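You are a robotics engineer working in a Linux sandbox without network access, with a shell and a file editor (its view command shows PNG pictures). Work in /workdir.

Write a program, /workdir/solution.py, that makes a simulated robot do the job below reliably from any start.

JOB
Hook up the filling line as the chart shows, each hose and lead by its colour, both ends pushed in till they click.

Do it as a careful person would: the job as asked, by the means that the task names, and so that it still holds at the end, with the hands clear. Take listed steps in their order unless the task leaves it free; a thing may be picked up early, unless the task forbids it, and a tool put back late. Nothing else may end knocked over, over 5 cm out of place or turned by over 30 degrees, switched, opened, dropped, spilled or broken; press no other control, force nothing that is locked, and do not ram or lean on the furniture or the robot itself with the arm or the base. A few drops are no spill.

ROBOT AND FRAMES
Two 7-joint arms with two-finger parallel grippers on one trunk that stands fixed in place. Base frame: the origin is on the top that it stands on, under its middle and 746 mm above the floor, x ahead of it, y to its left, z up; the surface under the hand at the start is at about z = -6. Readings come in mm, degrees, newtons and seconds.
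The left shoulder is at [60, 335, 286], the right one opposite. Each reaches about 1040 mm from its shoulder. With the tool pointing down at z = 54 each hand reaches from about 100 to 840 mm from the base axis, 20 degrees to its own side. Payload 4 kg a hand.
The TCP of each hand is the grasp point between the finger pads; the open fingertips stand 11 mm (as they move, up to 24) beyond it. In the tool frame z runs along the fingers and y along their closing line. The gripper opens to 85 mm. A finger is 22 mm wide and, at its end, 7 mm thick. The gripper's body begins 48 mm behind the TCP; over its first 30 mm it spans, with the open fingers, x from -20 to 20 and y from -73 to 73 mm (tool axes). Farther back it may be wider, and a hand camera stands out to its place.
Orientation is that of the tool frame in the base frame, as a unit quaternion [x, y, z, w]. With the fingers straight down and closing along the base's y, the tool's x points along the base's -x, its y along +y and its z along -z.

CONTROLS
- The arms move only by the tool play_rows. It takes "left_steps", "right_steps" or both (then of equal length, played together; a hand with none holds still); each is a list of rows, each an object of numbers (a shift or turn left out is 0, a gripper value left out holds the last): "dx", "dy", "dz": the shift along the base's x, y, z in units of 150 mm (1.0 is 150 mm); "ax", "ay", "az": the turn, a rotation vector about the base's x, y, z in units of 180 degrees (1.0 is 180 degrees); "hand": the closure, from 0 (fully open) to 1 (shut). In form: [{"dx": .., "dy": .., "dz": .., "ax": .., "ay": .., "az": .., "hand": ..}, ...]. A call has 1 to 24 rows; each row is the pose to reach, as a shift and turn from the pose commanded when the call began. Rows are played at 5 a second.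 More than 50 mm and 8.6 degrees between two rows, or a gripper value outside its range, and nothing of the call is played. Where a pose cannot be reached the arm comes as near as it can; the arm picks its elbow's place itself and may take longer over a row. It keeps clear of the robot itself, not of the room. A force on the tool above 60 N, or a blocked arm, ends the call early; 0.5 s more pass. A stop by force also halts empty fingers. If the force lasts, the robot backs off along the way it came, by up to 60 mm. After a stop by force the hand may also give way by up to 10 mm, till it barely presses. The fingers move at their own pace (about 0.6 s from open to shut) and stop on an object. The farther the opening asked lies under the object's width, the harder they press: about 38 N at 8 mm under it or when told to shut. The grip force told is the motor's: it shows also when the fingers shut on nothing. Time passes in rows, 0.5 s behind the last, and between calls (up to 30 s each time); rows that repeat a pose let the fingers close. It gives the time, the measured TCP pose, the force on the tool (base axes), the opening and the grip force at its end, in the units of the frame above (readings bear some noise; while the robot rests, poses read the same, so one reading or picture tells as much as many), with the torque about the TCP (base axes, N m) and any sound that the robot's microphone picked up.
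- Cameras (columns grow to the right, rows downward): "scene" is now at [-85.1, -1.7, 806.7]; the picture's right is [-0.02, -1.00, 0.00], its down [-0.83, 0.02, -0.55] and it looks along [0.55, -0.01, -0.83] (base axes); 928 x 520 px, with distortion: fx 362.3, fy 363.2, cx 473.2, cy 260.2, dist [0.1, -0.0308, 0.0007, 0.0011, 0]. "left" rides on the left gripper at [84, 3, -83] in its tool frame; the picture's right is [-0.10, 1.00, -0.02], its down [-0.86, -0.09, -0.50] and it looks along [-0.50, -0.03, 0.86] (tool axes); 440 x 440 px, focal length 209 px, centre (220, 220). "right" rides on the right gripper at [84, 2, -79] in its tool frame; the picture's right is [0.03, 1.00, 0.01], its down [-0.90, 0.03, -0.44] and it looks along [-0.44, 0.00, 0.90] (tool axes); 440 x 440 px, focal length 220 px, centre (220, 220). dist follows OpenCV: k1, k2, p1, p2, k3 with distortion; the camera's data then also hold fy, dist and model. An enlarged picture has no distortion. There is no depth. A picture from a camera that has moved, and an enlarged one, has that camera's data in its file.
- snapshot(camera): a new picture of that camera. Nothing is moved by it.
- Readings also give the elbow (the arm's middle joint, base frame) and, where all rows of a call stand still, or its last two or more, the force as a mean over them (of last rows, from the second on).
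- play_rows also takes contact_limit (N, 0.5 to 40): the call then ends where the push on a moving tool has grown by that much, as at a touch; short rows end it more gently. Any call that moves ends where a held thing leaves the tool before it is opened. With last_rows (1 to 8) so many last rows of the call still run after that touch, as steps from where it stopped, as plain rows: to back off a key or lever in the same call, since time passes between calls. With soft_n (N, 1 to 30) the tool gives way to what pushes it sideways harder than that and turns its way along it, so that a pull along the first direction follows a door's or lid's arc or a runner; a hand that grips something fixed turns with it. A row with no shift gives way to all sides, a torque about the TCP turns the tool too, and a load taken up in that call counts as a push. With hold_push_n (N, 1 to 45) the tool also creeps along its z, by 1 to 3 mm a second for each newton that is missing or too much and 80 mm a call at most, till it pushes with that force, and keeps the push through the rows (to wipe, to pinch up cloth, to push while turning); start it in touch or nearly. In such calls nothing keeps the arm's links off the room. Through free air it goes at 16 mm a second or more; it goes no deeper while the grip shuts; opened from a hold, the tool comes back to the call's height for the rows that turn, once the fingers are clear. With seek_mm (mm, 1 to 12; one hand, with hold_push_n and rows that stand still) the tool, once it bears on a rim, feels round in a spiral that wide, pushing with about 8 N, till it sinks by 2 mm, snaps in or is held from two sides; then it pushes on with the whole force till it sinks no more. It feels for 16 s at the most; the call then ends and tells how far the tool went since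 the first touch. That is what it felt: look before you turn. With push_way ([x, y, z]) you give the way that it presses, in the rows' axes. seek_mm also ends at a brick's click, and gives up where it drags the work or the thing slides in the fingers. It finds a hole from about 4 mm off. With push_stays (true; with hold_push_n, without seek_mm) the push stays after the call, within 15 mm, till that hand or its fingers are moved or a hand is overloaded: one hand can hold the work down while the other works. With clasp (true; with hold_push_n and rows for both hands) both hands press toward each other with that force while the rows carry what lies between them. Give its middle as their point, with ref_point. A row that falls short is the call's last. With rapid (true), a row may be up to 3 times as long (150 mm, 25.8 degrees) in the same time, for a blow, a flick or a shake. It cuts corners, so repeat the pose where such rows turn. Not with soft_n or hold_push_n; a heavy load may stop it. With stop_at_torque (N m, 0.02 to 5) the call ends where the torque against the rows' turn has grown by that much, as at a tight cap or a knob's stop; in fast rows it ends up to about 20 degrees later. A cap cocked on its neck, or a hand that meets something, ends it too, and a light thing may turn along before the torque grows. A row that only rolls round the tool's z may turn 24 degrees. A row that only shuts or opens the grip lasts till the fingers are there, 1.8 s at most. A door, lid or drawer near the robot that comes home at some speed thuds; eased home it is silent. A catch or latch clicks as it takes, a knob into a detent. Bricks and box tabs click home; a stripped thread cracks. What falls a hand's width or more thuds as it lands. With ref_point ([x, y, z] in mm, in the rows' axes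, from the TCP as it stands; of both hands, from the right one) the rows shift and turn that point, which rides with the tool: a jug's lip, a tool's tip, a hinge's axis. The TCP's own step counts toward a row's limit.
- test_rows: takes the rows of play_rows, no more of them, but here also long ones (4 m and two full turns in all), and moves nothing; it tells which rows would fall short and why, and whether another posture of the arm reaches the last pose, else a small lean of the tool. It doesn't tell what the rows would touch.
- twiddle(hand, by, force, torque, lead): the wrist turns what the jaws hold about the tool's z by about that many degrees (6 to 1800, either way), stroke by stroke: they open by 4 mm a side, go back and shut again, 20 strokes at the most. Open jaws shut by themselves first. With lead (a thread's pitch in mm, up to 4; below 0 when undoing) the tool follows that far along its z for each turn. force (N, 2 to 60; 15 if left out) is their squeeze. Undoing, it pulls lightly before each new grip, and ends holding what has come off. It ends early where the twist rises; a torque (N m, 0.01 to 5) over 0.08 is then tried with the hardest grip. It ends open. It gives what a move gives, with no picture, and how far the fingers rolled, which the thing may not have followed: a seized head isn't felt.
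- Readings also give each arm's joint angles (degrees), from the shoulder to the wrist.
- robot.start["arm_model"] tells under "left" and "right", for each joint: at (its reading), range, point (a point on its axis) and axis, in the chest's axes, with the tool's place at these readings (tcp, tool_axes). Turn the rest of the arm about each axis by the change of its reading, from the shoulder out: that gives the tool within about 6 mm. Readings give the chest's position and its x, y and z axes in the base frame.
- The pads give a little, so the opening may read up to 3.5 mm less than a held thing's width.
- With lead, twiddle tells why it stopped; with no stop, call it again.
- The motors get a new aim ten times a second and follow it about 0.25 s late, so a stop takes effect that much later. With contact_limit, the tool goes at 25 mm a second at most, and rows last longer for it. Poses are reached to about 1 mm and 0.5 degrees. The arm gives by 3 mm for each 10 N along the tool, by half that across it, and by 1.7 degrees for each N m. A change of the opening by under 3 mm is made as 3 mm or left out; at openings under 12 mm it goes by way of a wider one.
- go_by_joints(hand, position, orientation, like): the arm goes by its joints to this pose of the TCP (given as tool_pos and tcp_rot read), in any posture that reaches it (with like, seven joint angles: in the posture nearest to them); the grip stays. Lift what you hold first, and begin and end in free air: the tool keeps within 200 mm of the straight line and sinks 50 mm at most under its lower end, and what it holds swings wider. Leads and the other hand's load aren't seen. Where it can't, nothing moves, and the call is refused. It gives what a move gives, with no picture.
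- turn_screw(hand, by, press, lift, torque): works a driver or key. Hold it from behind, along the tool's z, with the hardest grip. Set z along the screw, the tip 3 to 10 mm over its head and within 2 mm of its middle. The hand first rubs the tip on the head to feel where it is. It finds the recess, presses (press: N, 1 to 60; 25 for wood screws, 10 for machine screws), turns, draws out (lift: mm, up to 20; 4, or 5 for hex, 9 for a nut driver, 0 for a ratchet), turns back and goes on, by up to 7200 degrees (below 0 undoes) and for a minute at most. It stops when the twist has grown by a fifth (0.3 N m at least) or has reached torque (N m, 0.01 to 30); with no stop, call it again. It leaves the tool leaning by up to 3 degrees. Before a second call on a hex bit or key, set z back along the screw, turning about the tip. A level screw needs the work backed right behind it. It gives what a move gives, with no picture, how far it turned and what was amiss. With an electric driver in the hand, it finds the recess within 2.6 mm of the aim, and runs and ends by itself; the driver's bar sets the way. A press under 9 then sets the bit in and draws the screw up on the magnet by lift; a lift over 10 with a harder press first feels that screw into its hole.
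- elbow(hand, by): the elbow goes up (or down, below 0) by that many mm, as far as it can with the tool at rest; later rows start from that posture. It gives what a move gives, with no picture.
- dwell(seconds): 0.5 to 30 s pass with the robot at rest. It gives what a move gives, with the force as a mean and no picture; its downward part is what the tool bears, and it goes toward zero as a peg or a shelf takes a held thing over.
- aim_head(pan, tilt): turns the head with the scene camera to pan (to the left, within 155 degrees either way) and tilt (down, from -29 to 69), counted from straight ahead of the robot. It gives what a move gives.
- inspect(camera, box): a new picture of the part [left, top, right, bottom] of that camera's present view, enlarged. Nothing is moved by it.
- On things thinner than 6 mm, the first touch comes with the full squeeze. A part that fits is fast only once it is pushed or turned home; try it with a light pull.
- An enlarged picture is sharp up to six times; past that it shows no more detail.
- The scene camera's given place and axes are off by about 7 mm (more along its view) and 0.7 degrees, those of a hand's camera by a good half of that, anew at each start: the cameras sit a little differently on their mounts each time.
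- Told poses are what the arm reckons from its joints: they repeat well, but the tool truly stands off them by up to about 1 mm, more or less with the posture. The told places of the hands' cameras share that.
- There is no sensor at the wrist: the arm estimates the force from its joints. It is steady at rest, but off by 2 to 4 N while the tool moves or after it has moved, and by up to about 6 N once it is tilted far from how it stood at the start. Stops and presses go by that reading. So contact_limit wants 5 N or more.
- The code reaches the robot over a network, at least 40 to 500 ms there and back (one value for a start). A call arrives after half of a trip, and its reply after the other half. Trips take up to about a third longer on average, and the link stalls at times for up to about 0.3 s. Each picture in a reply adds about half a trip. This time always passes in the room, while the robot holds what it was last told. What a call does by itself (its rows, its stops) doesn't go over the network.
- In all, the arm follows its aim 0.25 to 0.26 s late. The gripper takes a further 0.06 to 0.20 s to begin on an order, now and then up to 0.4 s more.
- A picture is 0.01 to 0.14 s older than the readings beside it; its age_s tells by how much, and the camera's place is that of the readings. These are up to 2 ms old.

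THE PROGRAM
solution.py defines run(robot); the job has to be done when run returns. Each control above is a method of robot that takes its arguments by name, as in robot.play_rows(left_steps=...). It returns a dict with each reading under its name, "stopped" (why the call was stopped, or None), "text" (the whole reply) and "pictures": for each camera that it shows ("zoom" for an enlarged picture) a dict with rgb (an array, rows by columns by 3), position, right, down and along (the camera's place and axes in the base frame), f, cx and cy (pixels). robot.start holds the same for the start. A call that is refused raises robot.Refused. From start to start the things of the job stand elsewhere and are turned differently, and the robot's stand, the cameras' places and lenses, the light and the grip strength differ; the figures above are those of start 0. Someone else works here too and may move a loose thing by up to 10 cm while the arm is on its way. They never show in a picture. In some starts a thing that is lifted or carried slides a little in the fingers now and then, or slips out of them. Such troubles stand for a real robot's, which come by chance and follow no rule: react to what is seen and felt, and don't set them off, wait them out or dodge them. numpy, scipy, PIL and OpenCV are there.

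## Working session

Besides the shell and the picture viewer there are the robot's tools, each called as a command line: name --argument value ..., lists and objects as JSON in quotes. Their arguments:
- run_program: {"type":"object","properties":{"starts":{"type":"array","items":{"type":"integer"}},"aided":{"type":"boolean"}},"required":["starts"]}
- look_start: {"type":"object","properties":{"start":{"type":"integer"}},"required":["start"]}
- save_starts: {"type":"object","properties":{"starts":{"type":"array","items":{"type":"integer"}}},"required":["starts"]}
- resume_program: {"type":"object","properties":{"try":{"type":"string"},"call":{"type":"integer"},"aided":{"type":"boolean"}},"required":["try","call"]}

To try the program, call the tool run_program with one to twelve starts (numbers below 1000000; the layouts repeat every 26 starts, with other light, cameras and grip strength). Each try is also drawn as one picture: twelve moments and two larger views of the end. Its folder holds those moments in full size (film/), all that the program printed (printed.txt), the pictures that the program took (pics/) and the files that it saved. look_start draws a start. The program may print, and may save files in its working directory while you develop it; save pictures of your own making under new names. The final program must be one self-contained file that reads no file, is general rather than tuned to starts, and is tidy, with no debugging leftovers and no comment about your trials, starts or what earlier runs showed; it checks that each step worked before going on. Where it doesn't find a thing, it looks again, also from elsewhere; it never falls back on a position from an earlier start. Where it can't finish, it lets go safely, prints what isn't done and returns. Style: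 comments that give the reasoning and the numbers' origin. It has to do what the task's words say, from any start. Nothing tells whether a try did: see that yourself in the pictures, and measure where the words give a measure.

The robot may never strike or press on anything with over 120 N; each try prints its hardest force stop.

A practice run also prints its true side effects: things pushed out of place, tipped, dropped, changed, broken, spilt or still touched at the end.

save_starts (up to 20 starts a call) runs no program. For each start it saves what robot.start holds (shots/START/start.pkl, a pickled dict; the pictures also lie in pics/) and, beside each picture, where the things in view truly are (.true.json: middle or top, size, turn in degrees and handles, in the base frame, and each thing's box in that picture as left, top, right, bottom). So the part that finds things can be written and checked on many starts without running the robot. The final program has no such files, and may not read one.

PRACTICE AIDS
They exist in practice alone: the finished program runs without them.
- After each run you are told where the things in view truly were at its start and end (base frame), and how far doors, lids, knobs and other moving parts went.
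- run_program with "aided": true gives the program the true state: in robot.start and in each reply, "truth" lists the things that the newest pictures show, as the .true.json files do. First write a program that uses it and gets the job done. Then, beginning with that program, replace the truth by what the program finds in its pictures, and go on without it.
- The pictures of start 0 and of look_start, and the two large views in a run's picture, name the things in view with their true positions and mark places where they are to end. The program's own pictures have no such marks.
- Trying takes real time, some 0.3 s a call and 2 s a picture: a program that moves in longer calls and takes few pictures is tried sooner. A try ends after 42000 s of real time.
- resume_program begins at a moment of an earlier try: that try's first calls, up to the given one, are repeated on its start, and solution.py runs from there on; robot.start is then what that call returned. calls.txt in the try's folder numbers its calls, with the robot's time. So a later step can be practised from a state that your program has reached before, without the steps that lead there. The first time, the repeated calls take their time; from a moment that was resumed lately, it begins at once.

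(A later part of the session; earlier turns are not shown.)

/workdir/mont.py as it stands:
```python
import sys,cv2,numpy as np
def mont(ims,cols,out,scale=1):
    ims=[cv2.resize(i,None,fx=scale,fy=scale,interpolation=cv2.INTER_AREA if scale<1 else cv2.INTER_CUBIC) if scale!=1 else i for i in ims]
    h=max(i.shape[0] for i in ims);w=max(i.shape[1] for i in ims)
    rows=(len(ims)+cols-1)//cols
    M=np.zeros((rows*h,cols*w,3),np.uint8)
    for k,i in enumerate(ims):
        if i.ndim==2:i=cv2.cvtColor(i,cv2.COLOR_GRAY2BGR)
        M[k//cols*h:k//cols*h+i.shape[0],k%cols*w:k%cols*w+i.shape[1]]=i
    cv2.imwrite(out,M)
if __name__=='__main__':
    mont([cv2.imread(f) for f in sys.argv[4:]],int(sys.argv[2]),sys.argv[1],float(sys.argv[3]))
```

```bash
cd /workdir && cat t39.py && cat dev.py && cat build.sh && cat ed.py
```

```text
from dev import *
rig,out,view=replay('034_start3020')
v=view(at_call(out,84));rig.look=lambda *a:v
rough=Pose.aimed([858.7,97.1,rig.bench+8],20.8)
e=enlarged(rig.arms['left'],'red',rough,14);e.hide_hoses('red')
im=bgr(v.rgb);im[v.hidden>0]//=2
pl=Pose.aimed([857.2,96.2,0.7],20.7,-3.7)
for p in v.project(e.contour('red',pl)[0]): cv2.circle(im,tuple(p.round().astype(int).tolist()),2,(0,255,0),-1)
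cv2.imwrite('v/a.png',cv2.resize(im,(600,600)))
import glob,pickle,json,sys,time
for f in sorted(glob.glob('/workdir/src/*.py')): exec(compile(open(f).read(),f,'exec'))
from mont import mont
def start(s): return pickle.load(open(f'/workdir/shots/{s}/start.pkl','rb'))
np.set_printoptions(precision=2,suppress=True,linewidth=170)
import os
def pic(path):
    j=json.load(open(path[:-4]+'.json'));j=dict(j);j['rgb']=cv2.imread(path)[:,:,::-1].copy();return j
def pics(run,kind=''): return sorted(glob.glob(f'/workdir/runs/{run}/pics/*{kind}.png'),key=lambda p:int(os.path.basename(p).split('_')[0]))
def survey(run):
    d=pickle.load(open(f'/workdir/runs/{run}/survey.pkl','rb'));d['L']=Pose.aimed(*d['line']);return d
def bgr(x): return np.clip(x,0,255).astype(np.uint8)[...,::-1].copy()
class Fake:
    "replays a run's state at the call that made a given picture"
    class Refused(Exception): pass
def replay(run):
    log=pickle.load(open(f'/workdir/runs/{run}/log.pkl','rb'));files=[p for p in pics(run) if not os.path.basename(p).startswith('000')]
    f=Fake();f.start=dict(log[0][2]);f.start['pictures']={c:pic(f'/workdir/runs/{run}/pics/000_{c}.png') for c in ('left','right','scene')}
    rig=Rig(f);out=[];rd=dict(f.start);k=0
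    if os.path.exists(f'/workdir/runs/{run}/survey.pkl'):
        d=survey(run);rig.line=d['L']
        for n,a in rig.arms.items(): a.mount_error=Pose(*d['mounts'][n])
    for i,(n,a,rep) in enumerate(log[1:]):
        rd=dict(rd);rd.update(rep)
        for c in rep['pictures']:
            if k<len(files): out.append((i+1,a.get('camera',c),files[k],rd));k+=1
    def view(j):
        i,cam,fn,rd=out[j];rig.readings=rd;v=View(pic(fn));arm=rig.arms.get(cam)
        if arm is not None: v.pose=v.told@arm.mount_error
        rig._mask_robot(v,arm);return v
    return rig,out,view
def truth(s):
    j=json.load(open(glob.glob(f'/workdir/shots/{s%26}/**/*scene.true.json',recursive=True)[0]))
    return [t for t in (j if isinstance(j,list) else j['things']) if 'plug' in t['name'] or 'coupler' in t['name']]
DRAW={'red':(0,0,255),'yellow':(0,255,255),'blue':(255,120,0),'green':(0,255,0),'white':(255,0,255),'black':(255,255,0)}
def drawmap(m,found):
    im=bgr(m.ratio*120);im[~m.shown]//=2
    P=lambda p:tuple(np.round(((m.line.into(p)[:2]-(m.FAR,m.RIGHT))/m.CELL)[::-1]).astype(int).tolist())
    for s in found:
        cv2.arrowedLine(im,P(s.pose.out([-29,0,0])),P(s.pose.out([25,0,0])),(255,0,255),1,tipLength=0.2)
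        for p in s.path[::2]: cv2.circle(im,P(p),1,DRAW[s.colour],-1)
    return im[::-1,::-1].copy()
def P(p): return f"{p.pos.round(1)} h{p.heading:.1f} r{p.rise:.1f}"
exec(open('/workdir/devrec.py').read().split('def describe')[1].split('def final_picture')[0].join(['def describe','']))
WIRING={'red':[0,1],'yellow':[2,3],'blue':[4,8],'green':[5,9],'white':[6,10],'black':[7,11]}
def job_of(rig):
    J=Job.__new__(Job);J.rig=rig;J.arms=list(rig.arms.values());J.survey=Survey(rig);J.wiring=WIRING;J.loose=[];J.visited=[];J.snags=[];J.last_seen={};J.rng=np.random.default_rng(0);J.lost={c:0 for c in COLOURS};J.attempts=dict(J.lost);return J
def at_call(out,c): return [j for j,o in enumerate(out) if o[0]==c][0]
def loglines(run): return open(f'/workdir/runs/{run}/log.txt').read().splitlines()
def show(run,calls,cols=4,h=330):
    rig,out,view=replay(run);ims=[]
    for i,cam,fn,rd in out:
        if i in calls:
            im=cv2.imread(fn);s=h/max(im.shape[:2]);im=cv2.resize(im,None,fx=s,fy=s,interpolation=cv2.INTER_AREA);c=np.zeros((h,h,3),np.uint8);c[:im.shape[0],:im.shape[1]]=im[:h,:h]
            cv2.putText(c,f'{run[4:]} {i} {cam}',(3,14),0,0.45,(255,0,255),1);ims.append(c)
    return ims
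def sheet(ims,cols=4,fn='/workdir/v/a.png'):
    ims=list(ims)+[np.zeros_like(ims[0])]*(-len(ims)%cols);cv2.imwrite(fn,np.vstack([np.hstack(ims[i:i+cols]) for i in range(0,len(ims),cols)]))
#!/bin/bash
# build.sh [final]: dev build has the recorder and the lines marked #dev
cd /workdir
if [ "$1" = final ]; then cat src/*.py | grep -v '  #dev$' > solution.py; else cat src/*.py $1 devrec.py > solution.py; fi
python3 -m py_compile solution.py && wc -l solution.py
def sub(f,a,b,c=1):
    f='/workdir/src/'+f+'.py';s=open(f).read();assert a in s,(f,a);open(f,'w').write(s.replace(a,b,c))
def span(f,a,b,new):
    "replace from the start of a up to the start of b (None: to the end)"
    f='/workdir/src/'+f+'.py';s=open(f).read();i=s.index(a);j=len(s) if b is None else s.index(b,i+1);open(f,'w').write(s[:i]+new+s[j:])
```

```bash
cd /workdir && cat src/k_job.py
```

```text
# -------------------------------------------------------------------------------------- the job

class Job:
    def __init__(self, robot):
        self.rig = Rig(robot)
        self.arms = list(self.rig.arms.values())
        self.survey = Survey(self.rig)
        self.wiring = None
        self.head_error = np.zeros(3)
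        self.loose = []  # the newest sightings of loose plugs
        self.last_seen = {}  # colour: where its other end was
        self.visited = []  # (colour, place, whether a plug was there) of each attempt
        self.snags = []  # where the fingers came down in vain since they last took something
        self.attempts = {colour: 0 for colour in COLOURS}  # since one of its ends last went in
        self.rng = np.random.default_rng(0)
        self.lost = {colour: 0 for colour in COLOURS}  # how often a search for it found nothing
        self.doubtful = set()  # the sockets that have to be looked at before anything else is done
        self.pops = 0

    # --- getting to know the place

    def park(self, but=None):
        for arm in self.arms:
            if arm is not but:
                arm.park()

    def look_at(self, target, distance, headings=range(0, 360, 45), leans=(-15, 5, 25, 45)):
        """Bring the hand that gets there most easily to see the target, from as steep as it can."""
        best = None
        for arm, heading, (rank, lean) in itertools.product(self.arms, headings, enumerate(leans)):
            tool = viewing_pose(arm, target, self.rig.line.heading + heading, lean, distance)
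            sight = np.linspace(tool.out(arm.mount.pos), target, 12)[:-2]
            if self.rig.room_distance(sight).min() > 0 and all(
                    to_segment(sight, a, b).min() > r for a, b, r in MAST + arm.capsules()[:2] + arm.other.capsules()[:2]):
                plan = arm.plan([tool], arm.gap)
                if plan and (best is None or plan[0] + 2 * rank < best[0]):
                    best = (plan[0] + 2 * rank, arm, tool)
        if best is None:
            return self.look_at(target, distance + 100, headings, leans) if distance < 450 else None
        self.park(but=best[1])
        best[1].rise()
        return best[1] if best[1].go(best[2]) else None

    def find_devices(self):
        rig = self.rig
        rig.line = find_line(rig.head)
        for arm in self.arms:
            arm.set_gap(TRAVEL_GAP)
        self.park()
        for pan in (0.0, -35.0, 35.0, -70.0, 70.0):
            rig.call("aim_head", pan=pan, tilt=55.0)
            by_head = rig.line = find_line(rig.look("scene"))
            if by_head is not None:
                break
        else:
            raise Trouble("the row of devices is not in sight")
        for arm in self.arms:
            self.survey.measure(arm)
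            arm.park()
        # The hands have now placed the row exactly; that tells how far the head's camera is off.
        middle = SOCKET_PLACES.mean(0)
        true, ray = rig.line.out(middle) - rig.head.pose.pos, by_head.out(middle) - rig.head.pose.pos
        self.head_error = true - ray * true[2] / ray[2]
        save_survey(rig)  #dev

    def find_wiring(self):
        rig = self.rig
        corners = chart_grid(rig.line)[[0, 0, -1, -1], [0, -1, 0, -1]]
        self.wiring = read_chart(rig.look("scene", corners), rig.line)
        for distance in (330, 400, 280):
            if self.wiring is None:
                arm = self.look_at(rig.line.out([140, -290, 290]), distance, (0, -25, 25), (55, 40))
                self.wiring = arm and read_chart(rig.look(arm.name, corners), rig.line)
        if self.wiring is None:
            raise Trouble("the chart can't be read")

    # --- choosing the next plug

    def open_sockets(self, colour):
        return [k for k in self.wiring[colour] if k not in self.rig.plugged]

    def map_of(self, views, slack=2.0):
        return BenchMap(self.rig, views, slack, [self.colour_of(k) for k in self.rig.plugged], self.snags)

    def take_in(self, bench):
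        """Put what a new map shows in place of older sightings there."""
        wanted = [colour for colour in COLOURS if self.open_sockets(colour)]
        # Once a search has failed, fainter sightings count too. The end that is in its socket doesn't.
        new = [seen for colour in wanted for seen in bench.plugs(colour, 0.25 if self.lost[colour] else 0.45) if all(
            to_segment(self.survey.socket(k).out([-20, 0, 0]), bench.eye, seen.pose.pos) > 25
            for k in self.wiring[colour] if k in self.rig.plugged)]
        around = lattice(np.eye(3)[:2], (-50, -15, 20), (-20, 20))
        self.loose = new + [old for old in self.loose if old.colour in wanted and not bench.shows(old.pose.out(around))
                            and all(seen.colour != old.colour or length(seen.pose.pos - old.pose.pos) > 40 for seen in new)]
        return new

    def overview(self):
        self.park()
        views = [self.rig.look("scene", self.rig.line.out(lattice(np.eye(3)[:2], (0, -420), ends)), 10)
                 for ends in ((250, -330), (-300, -880))]
        for view in views:
            view.pose = view.pose.shifted(self.head_error)
        bench = self.map_of(views, slack=4)
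        self.take_in(bench)
        save_map(bench, self.loose)  #dev
        return bench

    def search(self, colour):
        """Look with the hands for a plug that the head doesn't see, first where its cord led."""
        line = self.rig.line
        places = list(line.out(lattice(np.eye(3)[:2], (-80, -290), np.linspace(100, -820, 5))))
        if colour in self.last_seen:
            places = [self.last_seen[colour]] + sorted(places, key=lambda place: length(place - self.last_seen[colour]))
        anchor = self.anchor(colour)
        for place in places:
            arm = (anchor is None or length(place - anchor) < SHAPES[colour].reach + 100) and self.look_at(place, 280)
            if arm:
                bench = self.map_of([self.rig.look(arm.name)])
                if any(seen.colour == colour and self.is_real(seen) for seen in self.take_in(bench)):
                    return bench
        self.lost[colour] += 1
        raise Trouble(f"a {colour} plug is not to be found")

    def visits(self, seen):
        """For each earlier attempt at a sighting's place: whether a plug was there."""
        return [there for colour, place, there in self.visited if colour == seen.colour and length(place - seen.pose.pos) < 25]

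    def is_real(self, seen):
        """A faint sighting that came to nothing twice is no plug."""
        return self.visits(seen).count(False) < (4 if seen.score > 0.7 else 2)

    def anchor(self, colour):
        """Where the cord bends off behind its plug that is in a socket; None while both ends are loose."""
        fast = [k for k in self.wiring[colour] if k in self.rig.plugged]
        return self.survey.socket(fast[0]).out(KNEE) if fast else None

    def destination(self, seen):
        """A plug's socket, and the turn toward it that leaves the cord in a plain bow, without a
        loop: clockwise for its left end, the other way for its right end."""
        line, anchor = self.rig.line, self.anchor(seen.colour)
        root = seen.path[-1] if anchor is None else anchor
        chord = (bearing(seen.pose.pos - root) - line.heading) % 360
        k = self.open_sockets(seen.colour)[0 if chord < 180 else -1]
        heading = chord + wrap(seen.pose.heading - line.heading - chord)
        return k, (0 if k == self.wiring[seen.colour][0] else 360) - heading

    def in_bow(self, colour, point):
        """Whether that cord, once hooked up, hangs over or round this point."""
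        x, y, _ = self.rig.line.into(point)
        left, right = (SOCKETS[k].y for k in self.wiring[colour])
        return x > -BOW and right - 30 < y < left + 30

    def fences_in(self, colour, seen):
        """Whether that cord's bow parts a plug from its socket, so that the two cords would link."""
        return self.in_bow(colour, seen.pose.pos) and not self.in_bow(colour, self.survey.socket(self.destination(seen)[0]).pos)

    def traps(self, seen):
        """The hooked-up cords from under which a plug should be drawn first. That is tried twice."""
        return [colour for colour in seen.under if self.attempts[seen.colour] < 2
                and not self.open_sockets(colour) and self.fences_in(colour, seen)]

    def next_colour(self):
        """Finish a cord that is begun. Else take one that lies on top, that will hang over no loose
        plug and that is near the devices, for it is then drawn across no other."""
        wanted = [colour for colour in COLOURS if self.open_sockets(colour)]
        sure = [seen for seen in self.loose if seen.score > 0.6]
        under = {(seen.colour, other) for seen in sure for other in seen.under}

        def cost(colour):
            return (-10 * (self.anchor(colour) is not None) + 2.5 * max(self.attempts[colour] - 3, 0) + 15 * self.lost[colour]
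                    + 4 * any((colour, other) in under and (other, colour) not in under for other in wanted)
                    + 2 * sum(int(self.in_bow(colour, seen.pose.pos)) + self.fences_in(colour, seen)
                              for seen in sure if seen.colour != colour)
                    - np.mean([self.rig.line.into(seen.path)[:, 0].mean() for seen in sure if seen.colour == colour] or [-500]) / 100)

        return min(wanted, key=cost)

    def hookup_move(self, bench, seen):
        """How to hook a plug up as it lies. After a failure only a bare landing will do, after three none."""
        turn_of = len(self.visits(seen)) % 4
        places = landings(bench, seen.colour, seen.pose, SHAPES[seen.colour].body, turn_of == 0) if turn_of < 3 else []
        return plan_hookup(self.rig, seen.colour, seen.pose, places, *self.destination(seen), self.anchor(seen.colour))

    def other_end(self, seen):
        """Where the cord's other plug will lie once this one is in its socket."""
        shape, socket = SHAPES[seen.colour], self.survey.socket(self.destination(seen)[0])
        onward = unit(seen.path[-1] - seen.path[max(len(seen.path) - 8, 0)])
        place = seen.path[-1] + onward * (shape.reach + TAIL - 5 * len(seen.path))
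        root = socket.out([-70, 0, -SOCKET_HEIGHT])
        if length(place - root) < shape.reach:
            return Pose.aimed(place, bearing(onward))
        return Pose.aimed(root + unit(place - root) * shape.reach, bearing(place - root))

    def next_plug(self):
        bench = self.overview()
        colour = self.next_colour()
        if not any(seen.colour == colour and self.is_real(seen) for seen in self.loose):
            bench = self.search(colour)
        ranked = []
        for seen in self.loose:
            if seen.colour == colour and self.is_real(seen):
                move = self.hookup_move(bench, seen)
                cost = (20 if move is None else move.cost) + 30 * ramp(seen.score, 0.75, 0.45) + 10 * len(self.visits(seen))
                cost -= 30 * bool(self.traps(seen))
                if self.anchor(colour) is None:
                    other_socket = sum(self.wiring[colour]) - self.destination(seen)[0]
                    cost += 2 * awkwardness(self.rig, bench, colour, self.other_end(seen), other_socket)
                ranked.append((cost, seen, move))
        print("NEXT", colour, [(round(c), self.rig.line.into(s.pose.pos)[:2].round().tolist(), m and m.arm.name) for c, s, m in ranked], "call", len(REC.log) - 1)  #dev
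        return min(ranked, key=lambda entry: entry[0])[1:]

    # --- handling a plug

    def go_over(self, move):
        self.park(but=move.arm)
        if abs(move.arm.joints - move.posture).max() > 6:
            move.arm.travel(move.posture, move.hold.over(LOOK))

    def examine(self, seen, move):
        """Look at a plug from close by. Gives a map of its surroundings and a new, exact sighting."""
        for _ in range(3):
            if move is not None:
                self.go_over(move)
            arm = move.arm if move is not None else self.look_at(seen.pose.pos, 230)
            if arm is None:
                break
            bench = self.map_of([self.rig.look(arm.name)])
            near = [new for new in self.take_in(bench) if new.colour == seen.colour and length(new.pose.pos - seen.pose.pos) < 140]
            save_map(bench, near)  #dev
            before, seen = seen, min(near, key=lambda new: length(new.pose.pos - seen.pose.pos) - 100 * new.score, default=seen)
            in_view = length(seen.pose.pos - before.pose.pos) < 50
            # Its outline may show a plug where its colour doesn't.
            plug = measure_lying(arm, seen.colour, seen.pose, 8 if near else 18) if in_view else None
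            if plug is not None:
                return bench, seen._replace(pose=plug)
            if not near:
                break
            move = None
        raise Trouble(f"the {seen.colour} plug is not where it was seen")

    def take(self, move, seen):
        """Take a plug, after a last look, or its cord. Gives the handle's pose in the tool's frame."""
        arm, hold, colour = move.arm, move.hold, seen.colour
        self.go_over(move)
        if not arm.glide(hold.over(80), gap=hold.opening) or not arm.glide(hold.over(HOVER), limit=8):
            raise Trouble(f"the hand met something over the {colour} cord")
        if hold.radius == SHAPES[colour].body:
            plug = measure_lying(arm, colour, seen.pose)
            if plug is None:
                raise Trouble(f"the {colour} plug has moved")
            hold = hold._replace(handle=plug @ seen.pose.inverse() @ hold.handle)
        self.snags.append(((hold.handle @ PINCH).out([hold.slide, 0, 0]), hold.opening))
        if not arm.glide(hold.over(18), hold.over(0), limit=6):
            arm.glide(hold.over(0), limit=8)  # so light a touch may be only the reading's error
        if arm.pose.pos[2] > hold.grasp.pos[2] + 2.5:
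            raise Trouble(f"a finger came down on something beside the {colour} cord")
        if hold.slide:
            hold = slide_along(arm, colour, hold, plug)
        held = arm.pose.inverse() @ hold.handle
        arm.set_gap(0)
        print("  took", arm.name, "gap", arm.gap, "grip", arm._read("grip_force"), "off", hold.handle.into(arm.pose.pos) - hold.handle.into(hold.grasp.pos))  #dev
        # A plug reads its own width; a soft cord reads less, down to nothing.
        if not (-1.8 if hold.radius == SHAPES[colour].body else -4.5) < arm.gap - 2 * hold.radius < min(1.8, hold.radius / 4):
            raise Trouble(f"the fingers did not close on the {colour} cord alone")
        self.snags.clear()
        # The closing fingers centre the plug and set it straight between them.
        ahead = unit(held.ahead * (1, 0, 1))
        return Pose(held.pos * (1, 0, 1), np.array([ahead, (0, 1, 0), np.cross(ahead, (0, 1, 0))]).T)

    def tow_move(self, bench, seen, traps):
        rng = self.rng if self.attempts[seen.colour] > 2 else None
        among_bows = any(not self.open_sockets(colour) and self.in_bow(colour, seen.pose.pos) for colour in COLOURS)
        return plan_tow(self.rig, bench, seen, *self.destination(seen), self.anchor(seen.colour), among_bows, traps, rng)

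    def tow(self, seen, move):
        if move is None:
            raise Trouble(f"no hand can get at the {seen.colour} plug")
        print("  TOW", move.arm.name, "r", move.hold.radius, describe(move, self.rig), self.traps(seen))  #dev
        self.take(move, seen)
        self.loose = [other for other in self.loose if other.colour != seen.colour or length(other.pose.pos - seen.pose.pos) > 40]
        self.last_seen[seen.colour] = move.hold.way[-1].pos
        move.arm.glide(*move.hold.tools, limit=10)

    def hook_up(self, seen, move):
        arm, hold, colour, k = move.arm, move.hold, seen.colour, self.destination(seen)[0]
        socket = self.survey.socket(k)
        print("  HOOK", arm.name, SOCKETS[k].label, "swing", round(self.destination(seen)[1]), describe(move, self.rig))  #dev
        held = self.take(move, seen)
        if self.anchor(colour) is None:
            self.last_seen[colour] = self.other_end(seen).pos
        self.loose = [other for other in self.loose if other.colour != colour]
        # A plug that is home holds about 30 N, so a cord that catches stops the arm well before.
        arrived = arm.glide(*hold.tools[:-3], limit=12)
        if arrived:
            arm.brace(hold.tools[-3:], USUAL_PUSH * socket.ahead)
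        if not arrived or not arm.glide(*hold.tools[-3:-1], limit=12):
            raise Trouble(f"the {colour} cord caught, or its plug slipped out, on the way")
        self.doubtful.add(k)  # if the fingers lose the plug now, it may fall or stay in the socket
        clicked = insert(arm, colour, k, socket, held)
        self.rig.plugged[k] = False
        arm.set_gap(2 * hold.radius + 10)
        self.judge(arm, colour, k, HARDEST_PUSH if clicked else 0.0)

    def judge(self, arm, colour, k, force):
        """Note what a hand sees in a socket after a push with that force: nothing, a plug that stands
        out, or one that is home. Short of its click it stands out by 2 to 3 mm, and the camera errs
        by up to 1.5, so the picture counts for more the weaker the push was."""
        socket = self.survey.socket(k)
        self.doubtful.discard(k)
        firm, standout = force > USUAL_PUSH - 4, measure_standout(arm, colour, socket)
        if standout is not None:
            self.rig.plugged[k] = firm and standout < (2.3 if force > HARDEST_PUSH - 4 else 1.3)
        elif find_socket(self.rig.look(arm.name, socket.pos, 20), self.rig.line, socket.pos, SOCKETS[k].hole, 5) is not None:
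            self.rig.plugged.pop(k, None)
        else:
            self.rig.plugged[k] = firm
        print("  JUDGE", SOCKETS[k].label, self.rig.plugged.get(k))  #dev

    def colour_of(self, k):
        return next(colour for colour in COLOURS if k in self.wiring[colour])

    def push_again(self, k):
        """Go back to a plug that sits in its socket but isn't home."""
        colour, socket = self.colour_of(k), self.survey.socket(k)
        radius = SHAPES[colour].body
        del self.rig.plugged[k]  # so that it is no obstacle to the hand
        try:
            neck = socket @ Pose([-BODY, 0, 0])
            grips = [(lean / 5 + abs(roll) / 7, Pose.aimed([0, 0, 0], 0, 0, roll) @ grip_frame(radius, lean, 0, 0))
                     for lean in (10, 20) for roll in (0, -15, 15, -30, 30)]
            move = cheapest_move(self.arms, [(penalty, Hold(neck, radius, grip, 2 * radius + 10, 0, [neck @ Pose([10, 0, 0])]))
                                             for penalty, grip in grips], HARDEST_PUSH * socket.ahead)
            if move is None:
                raise Trouble(f"no hand reaches {SOCKETS[k].label}")
            print("  AGAIN", move.arm.name, SOCKETS[k].label, describe(move, self.rig))  #dev
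            self.go_over(move)
            if not move.arm.glide(move.hold.over(HOVER), move.hold.grasp, gap=move.hold.opening, limit=8):
                raise Trouble(f"the hand met something at {SOCKETS[k].label}")
            force = press_home(move.arm, colour, socket, move.hold.grip)
        finally:
            self.rig.plugged[k] = False
        self.judge(move.arm, colour, k, force)

    def check_sockets(self, numbers):
        for k in sorted(numbers):
            arm = self.look_at(self.survey.socket(k).out([-15, 0, 0]), 200, (0, -25, 25, -50, 50), (10, 20, 35))
            self.doubtful.discard(k)
            if arm is not None:
                self.judge(arm, self.colour_of(k), k, HARDEST_PUSH if self.rig.plugged.get(k) else 0.0)

    def clear_hands(self):
        """Lay down whatever a hand still holds, let go and lift the hands off the work."""
        line = self.rig.line
        for arm in self.arms:
            if 2 < arm.gap < 19:
                tips = line.into(arm.pose.out([0, 0, fingertip(arm.gap)]))
                if tips[2] > 25:
                    arm.glide(arm.aim.shifted(min(-120 - tips[0], 0) * line.ahead), limit=10)
                if tips[2] > 8:
                    arm.glide(arm.aim.shifted((5 - tips[2]) * UP), limit=6)
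            if arm.gap < 19:
                arm.set_gap(24)
            arm.rise()

    def work_on_next_plug(self):
        (seen, move), bench = self.next_plug(), None
        try:
            bench, seen = self.examine(seen, move)
            freeing = self.traps(seen) and self.tow_move(bench, seen, self.traps(seen))
            hookup = not freeing and self.hookup_move(bench, seen)
            if hookup:
                self.hook_up(seen, hookup)
            else:
                self.tow(seen, freeing or self.tow_move(bench, seen, []))
        finally:
            self.attempts[seen.colour] += 1
            self.visited.append((seen.colour, seen.pose.pos, bench is not None))
        if hookup:
            self.attempts[seen.colour] = 0

    def unfinished(self):
        return [k for k in range(len(SOCKETS)) if not self.rig.plugged.get(k)]

    def work(self):
        self.find_devices()
        self.find_wiring()
        pushes = [0] * len(SOCKETS)
        for _ in range(60):  # twelve plugs, and room for mishaps
            half_in = [k for k, home in self.rig.plugged.items() if not home and pushes[k] < 3]
            if self.rig.heard.count("pop") > self.pops:  # a plug has come out somewhere
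                self.pops = self.rig.heard.count("pop")
                self.doubtful.update(self.rig.plugged)
            try:
                if self.doubtful:
                    self.check_sockets(self.doubtful)
                elif half_in:
                    pushes[half_in[0]] += 1
                    self.push_again(half_in[0])
                elif any(self.open_sockets(colour) and self.lost[colour] < 3 for colour in COLOURS):
                    self.work_on_next_plug()
                else:
                    before = dict(self.rig.plugged)
                    self.check_sockets(range(len(SOCKETS)))
                    if self.rig.plugged == before:
                        return
            except (Trouble, self.rig.robot.Refused) as trouble:
                print(f"Trying again, since {trouble}.")
            self.clear_hands()


def run(robot):
    job = Job(robot)
    for step in (job.work, job.clear_hands, job.park):
        try:
            step()
        except (Trouble, robot.Refused) as trouble:
            print(f"Stopped, since {trouble}.")
    final_picture(job)  #dev
    missing = [SOCKETS[k].label for k in job.unfinished()]
    print(f"Not done: {', '.join(missing)}." if missing else "All twelve ends are home as the chart shows.")
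```

```bash
cd /workdir && cat src/a_head.py src/j_plug.py src/i_move.py
```

```text
"""Hook up the filling line as its chart shows.

The head camera finds the row of devices and the loose cords. The hand cameras read the chart
and measure the sockets. Each plug is then measured from close by, taken by its body, carried to
its socket, measured again in the fingers and pushed straight in till it clicks.

Lengths are in mm, angles in degrees, forces in newtons, all in the base frame unless told.
"""
import itertools
from collections import namedtuple

import cv2
import numpy as np
from scipy import ndimage
from scipy.optimize import least_squares, minimize
from scipy.spatial.transform import Rotation as Rot

HANDS = ("left", "right")
UP = np.array([0.0, 0.0, 1.0])
COLOURS = ("red", "yellow", "blue", "green", "white", "black")


class Trouble(Exception):
    """A step did not work; the message says which."""


# ------------------------------------------------------------------------------ small geometry

def wrap(deg):
    return (deg + 180.0) % 360.0 - 180.0


def unit(v):
    v = np.asarray(v, float)
    return v / np.maximum(np.linalg.norm(v, axis=-1, keepdims=True), 1e-9)


def length(v):
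    return np.linalg.norm(v, axis=-1)


def spin(axis, deg):
    """Rotation matrices (stacked like deg) about the axis 'x', 'y' or 'z'."""
    c, s = np.cos(np.radians(deg)), np.sin(np.radians(deg))
    i, j, k = {"x": (1, 2, 0), "y": (2, 0, 1), "z": (0, 1, 2)}[axis]
    m = np.zeros(np.shape(deg) + (3, 3))
    m[..., i, i] = m[..., j, j] = c
    m[..., j, i], m[..., i, j], m[..., k, k] = s, -s, 1.0
    return m


def turn(rotvec):
    return Rot.from_rotvec(rotvec, degrees=True).as_matrix()


def turn_vector(matrix):
    return Rot.from_matrix(matrix).as_rotvec(degrees=True)


def bearing(v):
    return float(np.degrees(np.arctan2(v[1], v[0])))


def lattice(ways, *spans):
    """All shifts that are made of one step from each span, along the matching way."""
    return np.array(list(itertools.product(*spans))) @ np.array(ways)


class Pose:
    """A frame: its origin and its axes (the columns of rot). a @ b chains two of them."""

    def __init__(self, pos, rot=np.eye(3)):
        self.pos, self.rot = np.array(pos, float), np.array(rot, float)

    @classmethod
    def aimed(cls, pos, heading, rise=0.0, roll=0.0):
        """A frame whose x points to that heading and rises by that angle."""
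        return cls(pos, spin("z", heading) @ spin("y", -rise) @ spin("x", roll))

    def __matmul__(self, other):
        return Pose(self.out(other.pos), self.rot @ other.rot)

    def inverse(self):
        return Pose(-self.pos @ self.rot, self.rot.T)

    def out(self, points):
        return np.asarray(points, float) @ self.rot.T + self.pos

    def into(self, points):
        return (np.asarray(points, float) - self.pos) @ self.rot

    def shifted(self, by):
        return Pose(self.pos + by, self.rot)

    @property
    def ahead(self):
        return self.rot[:, 0]

    @property
    def heading(self):
        return bearing(self.ahead)

    @property
    def rise(self):
        return float(np.degrees(np.arcsin(np.clip(self.rot[2, 0], -1, 1))))


# ------------------------------------------------------------ taking a plug and pushing it home

def slide_along(arm, colour, hold, plug):
    """Slide the open fingers to their place beside a plug. The cord that they shove off may take
    the plug along, so they look and follow it. Gives the hold as it then is."""
    for _ in range(4):
        if not arm.glide(hold.grasp, limit=10) and length(arm.pose.pos - hold.grasp.pos) > 4:
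            break
        now = measure_lying(arm, colour, plug, 28)
        if now is None:
            break
        hold, plug = hold._replace(handle=now @ plug.inverse() @ hold.handle), now
        off = arm.pose.pos - hold.grasp.pos
        if abs(off @ plug.ahead) < 2.5 and off[2] < 2:
            return hold
    raise Trouble(f"the fingers did not get beside the {colour} plug")


def approach(arm, home, axis, distance):
    """Come along the axis to that distance from the tool's pose home. Friction in the joints leaves
    the tool up to 1 mm off its aim, by the way it moves, so the aim is mended while moving forward."""
    lack, twist = np.zeros(3), np.eye(3)
    for more in (9, 5, 2.5, 0):
        goal = home.shifted(-(distance + more) * axis)
        if not arm.glide(Pose(goal.pos + lack, twist @ goal.rot), limit=8):
            return False
        lack = lack + 0.8 * (goal.pos - arm.pose.pos)
        twist = turn(0.7 * turn_vector(goal.rot @ arm.pose.rot.T)) @ twist
    return True


def push(arm, home, axis, overrun, mouth=np.inf):
    """Push along the axis toward the tool's pose home, in short steps, till it clicks, the force is
    at its limit, the tool is past home by overrun or it is held up that far before home as the
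    socket's mouth is. Then take the force off. Gives whether it clicked and the greatest force."""
    rig = arm.rig
    heard, idle, hardest, surge = len(rig.heard), arm.force, 0.0, 0.0
    slack = Pose(arm.aim.pos - arm.pose.pos, arm.aim.rot @ arm.pose.rot.T)
    # The joints give under load, and so the aim has to lead off the axis for the push to be straight.
    jacobian = arm.kin.jacobian(arm.joints)
    give = (jacobian.T * JOINT_GIVE @ jacobian)[:, :3] * np.repeat([1000, np.degrees(1)], 3)[:, None]
    log = [(arm.aim.pos, arm.aim.rot, arm.pose.pos, arm.pose.rot, arm.force, arm._read("wrist_torque"), arm.joints)]; PUSHES.append((arm.name, home.pos, axis, log)); txt = []  #dev

    def ahead(step):
        return Pose(arm.aim.pos + step[:3], turn(step[3:]) @ arm.aim.rot)

    for _ in range(30):
        force, depth = idle - arm.force, (arm.pose.pos - home.pos) @ axis
        along = force @ axis
        hardest = max(hardest, along + surge)
        txt.append("%.1f:%.0f" % (depth, along) + ("+%.0f" % surge) * bool(surge) + "!" * ("snap" in rig.heard[heard:]))  #dev
        if along + surge > (HARDEST_PUSH if depth > -mouth else 13) or depth > overrun:
            break
        # It may click up to 2 mm before its shoulder bears; a moderate push closes that gap.
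        if "snap" in rig.heard[heard:] and (depth > -1 or along > 22 or surge):
            break
        if length(arm.aim.pos - arm.pose.pos) < 28:
            aside = force - along * axis
            aside *= ramp(length(aside), 1.5, 5)  # the reading is off by 2 to 4 N
            loaded = ramp(along, 1, 6)
            step = 3 * ((1 - loaded) * np.r_[axis, 0, 0, 0] + loaded * give @ axis / (axis @ give[:3] @ axis)) - 0.5 * give @ aside
            step[3:] += 0.5 * turn_vector(home.rot @ arm.pose.rot.T)
            stroke = [ahead(step)]
        else:
            # Stretched far, the arm is too soft to hold more at rest: with its aim 35 mm ahead it
            # counts as blocked. The rest of the force is given as a stroke that swells and ebbs.
            surge += 5
            stroke = [ahead(surge * give @ axis)] * 4 + [arm.aim]
        if not arm.glide(*stroke, step=5):
            break
        log.append((arm.aim.pos, arm.aim.rot, arm.pose.pos, arm.pose.rot, arm.force, arm._read("wrist_torque"), arm.joints))  #dev
    print("  push cap %.0f" % arm.kin.strength(arm.joints, axis), ((log[0][2] - home.pos) @ rig.line.rot)[1:].round(1), " ".join(txt), ((arm.pose.pos - home.pos) @ rig.line.rot)[1:].round(1))  #dev
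    arm.glide(Pose(arm.pose.pos + slack.pos, slack.rot @ arm.pose.rot), step=8)
    return "snap" in rig.heard[heard:], min(hardest, arm.kin.strength(arm.joints, axis) + 3)


def lined_up(tool, plug, socket):
    """The tool's pose that puts the plug it holds home in the socket, turned as little as may be."""
    twist = Rot.align_vectors([socket.ahead], [plug.ahead])[0].as_matrix()
    return Pose(socket.pos + twist @ (tool.pos - plug.pos), twist @ tool.rot)


def insert(arm, colour, k, socket, held):
    """Put the plug, which is held before the socket, into it. held is the plug's pose in the
    tool's frame. Gives whether it clicked; if not, it is at least so far in that it stays."""
    rig, shape, axis = arm.rig, SHAPES[colour], socket.ahead
    # The camera looks from behind and above, so a miss is most likely one in height.
    for aside, higher in ((0, 0), (0, 1.3), (0, -1.3), (0, 2.6), (0, -2.6), (1.3, 0), (-1.3, 0)):
        plug = arm.pose @ held
        view = rig.look(arm.name, [plug.out([-TAIL, 0, 0]), socket.pos], 10)
        plug = measure_held(Edges(view, rig.line, plug.pos), colour, plug)
        if plug is None or abs(arm.gap - 2 * shape.body) > 2.5:
            raise Trouble(f"the {colour} plug is no longer properly in the fingers")
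        view.hidden[:] = 0  # the hole shows in the narrow slot between the fingers
        hole = find_socket(view, rig.line, socket.pos, SOCKETS[k].hole, 6.5, SOCKETS[k].hole + 2)
        print("  hole", None if hole is None else socket.into(hole))  #dev
        mouth = Pose(socket.pos if hole is None else hole, socket.rot) @ Pose([0, aside, higher + 0.4])
        home, held = lined_up(arm.pose, plug, mouth), arm.pose.inverse() @ plug
        if not arm.plan([home.shifted(-30 * axis), home.shifted(-4 * axis)], arm.gap, from_here=True):
            raise Trouble(f"the {colour} plug has shifted too far in the fingers")
        if not approach(arm, home, axis, shape.nose + 3):
            raise Trouble(f"something is in the way before {SOCKETS[k].label}")
        clicked, _ = push(arm, home, axis, 2.5, shape.nose - 0.8)
        if abs(arm.gap - 2 * shape.body) > 2.5:
            raise Trouble(f"the {colour} plug slipped out of the fingers at {SOCKETS[k].label}")
        if clicked:
            return True
        standout = measure_standout(arm, colour, mouth)
        if standout is not None and standout < shape.nose - 4:
            return False
        arm.glide(home.shifted(-34 * axis), step=5)
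    raise Trouble(f"the {colour} plug does not go into {SOCKETS[k].label}")


def press_home(arm, colour, socket, grip):
    """Push a plug that sits part way in by its shoulder, where the fingers can't slide. They begin
    open, beside its neck. Gives the force that it is known to have borne: the hardest if it clicked."""
    home = socket @ Pose([5 - BODY - 0.5, 0, 0]) @ grip
    standout = measure_standout(arm, colour, socket)
    if standout is None:
        return 0.0
    arm.settle(home.shifted(-(standout + 0.5) * socket.ahead), limit=8)
    arm.set_gap(0)
    clicked, force = push(arm, home, socket.ahead, 6)
    arm.set_gap(2 * SHAPES[colour].body + 10)
    return HARDEST_PUSH if clicked else force


# ------------------------------------------------------------------- planning grasps and carries

FINGER = 7.0  # a fingertip's thickness
PINCH = Pose([-5 - PAD_HALF, 0, 0])  # the middle of the pads on a plug
CARRY_HEIGHT = 75.0  # of a carried plug: the fingertips then pass 15 mm over those in their sockets
BARE = 12.0  # so many mm2 of clutter are only blur
USUAL_PUSH, HARDEST_PUSH = 34.0, 47.0  # most plugs click at under 30 N; no push fit takes over 45
BOW = 160.0  # a hooked-up cord hangs out at most so far before the devices
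HOVER, LOOK = 28.0, 110.0  # heights over the grasp for the last and the first look at a plug


class Hold(namedtuple("Hold", "handle radius grip opening slide way")):
    """A way to take and move something. handle: its frame; grip: the tool in that frame; slide: how
    far ahead of the grasp the fingers come down; way: the handle's later poses."""

    @property
    def grasp(self):
        return self.handle @ self.grip

    @property
    def tools(self):
        return [pose @ self.grip for pose in self.way]

    def over(self, height):
        """The tool that high over where it comes down, drawn up in the plane of its pads."""
        across = self.grasp.rot[:, 1]
        return self.grasp.shifted(self.slide * unit(self.handle.ahead * (1, 1, 0)) + height * unit(UP - across * across[2]))


Move = namedtuple("Move", "cost arm posture hold")


def grip_frame(radius, lean, roll, opening):
    """The tool in a plug's frame. It leans back, so that its body clears the devices and its camera
    looks over the plug at the socket. The fingers stay 5 mm behind the front and 1 mm over the bench."""
    rot = spin("x", roll) @ spin("y", -lean) @ FINGERS_DOWN
    lean, tilt = np.radians([lean, abs(roll)])
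    depth = (radius - min(1.0, radius / 5) - (opening / 2 + FINGER) * np.sin(tilt)) / np.cos(tilt)
    tips = spin("x", roll) @ [-5 - PAD_HALF * np.cos(lean), 0, PAD_HALF * np.sin(lean) - depth]
    return Pose(tips - rot[:, 2] * fingertip(2 * radius), rot)


def cheapest_move(arms, choices, push=None):
    """The best of the choices (penalty, hold) that an arm can do, or None."""
    best, barred = None, set()
    for penalty, hold in sorted(choices, key=lambda choice: choice[0]):
        if best is not None and penalty + 3 > best.cost:
            break
        for arm in arms:
            if (arm, hold[:5]) in barred or not all(len(arm.options(tool, hold.opening)[0]) for tool in (hold.grasp, hold.over(0))):
                barred.add((arm, hold[:5]))
            elif len(arm.options(hold.tools[-1], hold.opening)[0]):
                plan = arm.plan([hold.over(LOOK), hold.over(HOVER), hold.grasp] + hold.tools, hold.opening, push=push)
                if plan and (best is None or plan[0] / 3 + penalty < best.cost):
                    best = Move(plan[0] / 3 + penalty, arm, plan[1][0], hold)
    return best


def carry_way(line, plug, k, swing, detour, roll):
    """A plug's poses from the bench into socket k: up, across to a place that far before the socket
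    while it turns by swing, then forward and down. It turns about its cord, so as not to pull on it."""
    start = line.inverse() @ plug
    way = [Pose([*start.pos[:2], CARRY_HEIGHT], start.rot)]
    first, last = start.out(KNEE), KNEE + (-detour, SOCKETS[k].y, 0)
    for s in np.linspace(0, 1, int(max(length(last - first) / 70, abs(swing) / 25)) + 2):
        knee = Pose.aimed(last + (first - last) * (1 - s) ** 1.5, s * swing - swing, (1 - s) * start.rise, s * roll)
        x, y, _ = knee.out(-KNEE)
        way.append(Pose([min(x, -detour), y, CARRY_HEIGHT], knee.rot))
    way += [Pose.aimed(SOCKET_PLACES[k] + (x, 0, z), 0, 0, roll) for x, z in ((-34, CARRY_HEIGHT - SOCKET_HEIGHT), (-34, 0), (0, 0))]
    way = [line @ pose for pose in way]
    for pose in way[:-4]:  # far out, the arm reaches that high only with its wrist drawn back
        pose.rot = turn(15 * ramp(length(pose.pos), 550, 750) * unit(np.cross(pose.pos, UP))) @ pose.rot
    return way


def landings(bench, colour, handle, radius, bold):
    """Where the fingers can come down on the bare bench, as (penalty, opening, slide). If a cord lies
    beside the handle, they come down ahead of it or behind it and shove the cord off as they slide
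    to their place. With bold, the least cluttered place will do where none is bare."""
    wide, narrow = 2 * radius + 12, 2 * radius + 6

    def clutter(opening, slide):
        outside = opening / 2 + FINGER + (5 if opening == wide else 1.5)  # wide only where there is room to spare
        snagged = any(length(place - (handle @ PINCH).out([slide, 0, 0])) < 8 and opening >= width for place, width in bench.snags)
        return bench.clutter(colour, handle, slide - 29, slide - 2, radius + 1.5, outside) + 500 * snagged

    if clutter(narrow, 0) < BARE:
        return [(penalty, opening, 0) for penalty, opening in enumerate((wide, narrow)) if clutter(opening, 0) < BARE]
    areas = {slide: clutter(narrow, slide) for slide in range(-42, 61, 6)}
    nearest = [min((slide for slide in areas if slide * way > 0 and areas[slide] < BARE), key=abs, default=None) for way in (1, -1)]
    found = [(2 + abs(slide) / 12, narrow, slide + 2 * np.sign(slide)) for slide in nearest if slide is not None]
    if bold:
        found.append((12, narrow, min(areas, key=lambda slide: areas[slide] + abs(slide))))
    return found


def plan_hookup(rig, colour, plug, places, k, swing, anchor):
    """How to take a plug and bring it to socket k. places: its landings; anchor: where its cord is fast, if it is."""
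    radius, choices = SHAPES[colour].body, []
    slack = 0.92 * SHAPES[colour].reach - 40  # up to this span between its knees the cord isn't taut
    for roll, end_roll, (rank, detour) in itertools.product((0, -8, 8), (0, -15, 15, -30, 30), enumerate((120, 70, 180))):
        way = carry_way(rig.line, plug, k, swing, detour, end_roll - roll)
        spans = [0 if anchor is None else length(pose.out(KNEE) - anchor) for pose in way]
        if spans[-4] < slack and max(spans) < max(slack, spans[0] + 5):
            for (penalty, opening, slide), (lean, dislike) in itertools.product(places, ((10, 0), (20, 2), (30, 4), (5, 4))):
                if not roll or opening == places[-1][1]:
                    penalty += dislike + abs(roll) / 2 + abs(end_roll) / 7 + 1.5 * rank
                    choices.append((penalty, Hold(plug, radius, grip_frame(radius, lean, roll, opening), opening, slide, way)))
    return cheapest_move(rig.arms.values(), choices, USUAL_PUSH * rig.line.ahead)


def awkwardness(rig, bench, colour, plug, k):
    """How bad a place is for a loose plug that belongs in socket k: near the devices, other cords
    or the robot's feet, or too far for the arm that reaches that socket."""
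    x, y, _ = rig.line.into(plug.pos)
    feet = np.array([arm.kin.shoulder[:2] for arm in rig.arms.values()])
    wrist, socket = plug.out([-70, 0, 0])[:2], rig.line.out(SOCKET_PLACES[k])[:2]  # the wrist reaches out 730 mm
    stretch = (ramp(length(wrist - feet), 620, 940) + ramp(length(socket - feet), 780, 1100)).min()
    to_feet = min(*length(plug.pos[:2] - feet), length(plug.pos[:2]))
    return (10 * ramp(-x, 110, 30) + 5 * ramp(bench.clutter(colour, plug, -50, 20, 0, 35), 0, 300)
            + 10 * ramp(to_feet, 210, 90) + 15 * stretch + 100 * (x < -430 or not -900 < y < 230))


def plan_tow(rig, bench, seen, k, swing, anchor, among_bows, traps, rng):
    """How to draw a plug that can't be taken as it lies to a better place: by its body, with the
    hand at any slant, or else by its cord. Among the bows of other cords it is lifted over
    them, or from under them (traps) drawn out backward by its cord. With rng, the choice varies."""
    colour, plug, shape = seen.colour, seen.pose, SHAPES[seen.colour]
    middle = plug @ PINCH
    spots = [(0, middle, shape.body, (0, -10, 10, -17, 17, -24, 24))]
    spots += [(5 * n + 20, Pose.aimed(seen.path[n], bearing(seen.path[n - 3] - seen.path[n + 3])), shape.cord, [0])
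              for n in (4, 8, 13, 20, 28, 36) if n + 3 < len(seen.path)]
    spots = [spot for spot in spots if all(spot[0] > seen.under[other] + 40 for other in traps)]
    first = 0 if rng is None or not spots else rng.integers(len(spots))
    for slack, spot, radius, rolls in spots[first:] + spots[:first]:
        goals = []
        for heading, distance in itertools.product(range(0, 360, 30), (60, 100, 150)):
            shift = distance * spin("z", heading)[:, 0]
            span, new_span = (0, 0) if anchor is None else length([spot.pos - anchor, spot.pos + shift - anchor])
            # A plug goes along with the first 60 mm of its cord, and trails after a farther part.
            trail = middle.pos - spot.pos - shift * (slack > 60)
            if new_span < shape.reach - slack - 15 and (slack <= 60 or length(trail) > slack + 45):
                twist = 0 if slack else np.clip(swing, -30, 30)
                ends = Pose.aimed(spot.pos + shift + unit(trail) * slack, bearing(trail) if slack else plug.heading + twist)
                springing = max(span - new_span, 0) / distance  # a cord that is bent toward its fast end springs back
                cost = awkwardness(rig, bench, colour, ends @ PINCH.inverse(), k) + distance / 100 + 3 * springing
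                cost += 10 * len(traps) * ramp(-rig.line.into(ends.pos)[0], BOW + 20, 60)
                goals.append((cost + (0 if rng is None else rng.uniform(0, 4)), shift, twist))
        choices = []
        for facing in (0, 180):
            to_handle = Pose.aimed([0, 0, 0], facing) @ PINCH.inverse()
            handle = spot @ to_handle
            places = [place for place in landings(bench, colour, handle, max(radius, 5), False) if not slack or place[2] == 0]
            for (penalty, opening, slide), lean, roll in itertools.product(places, (0, 20, 35), rolls):
                grip, balls = grip_frame(radius, lean, roll, opening), hand_balls(opening)
                # The last look may move the grasp by some mm, so the hand wants room to spare.
                room = (rig.room_distance((handle @ grip).out(balls[:, :3])) - balls[:, 3]).min()
                penalty += lean / 20 + abs(roll) * opening / 100 + 8 * ramp(room, 10, 0)
                stages = (((0, 55), (0.5, 55), (1, 55), (1, 1)) if among_bows and not slack else  # (share of the way, lift)
                          ((0.15, 0 if roll else 18), (0.5, 18), (1, 18), (1, 1)))
                for cost, shift, twist in sorted(goals, key=lambda goal: goal[0])[:5]:
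                    way = [Pose.aimed([*(spot.pos + s * shift)[:2], rig.bench + radius + lift], spot.heading + s * twist)
                           @ to_handle for s, lift in stages]
                    choices.append((penalty + cost, Hold(handle, radius, grip, opening, slide, way)))
        move = cheapest_move(rig.arms.values(), choices)
        if move:
            return move
    return None
```

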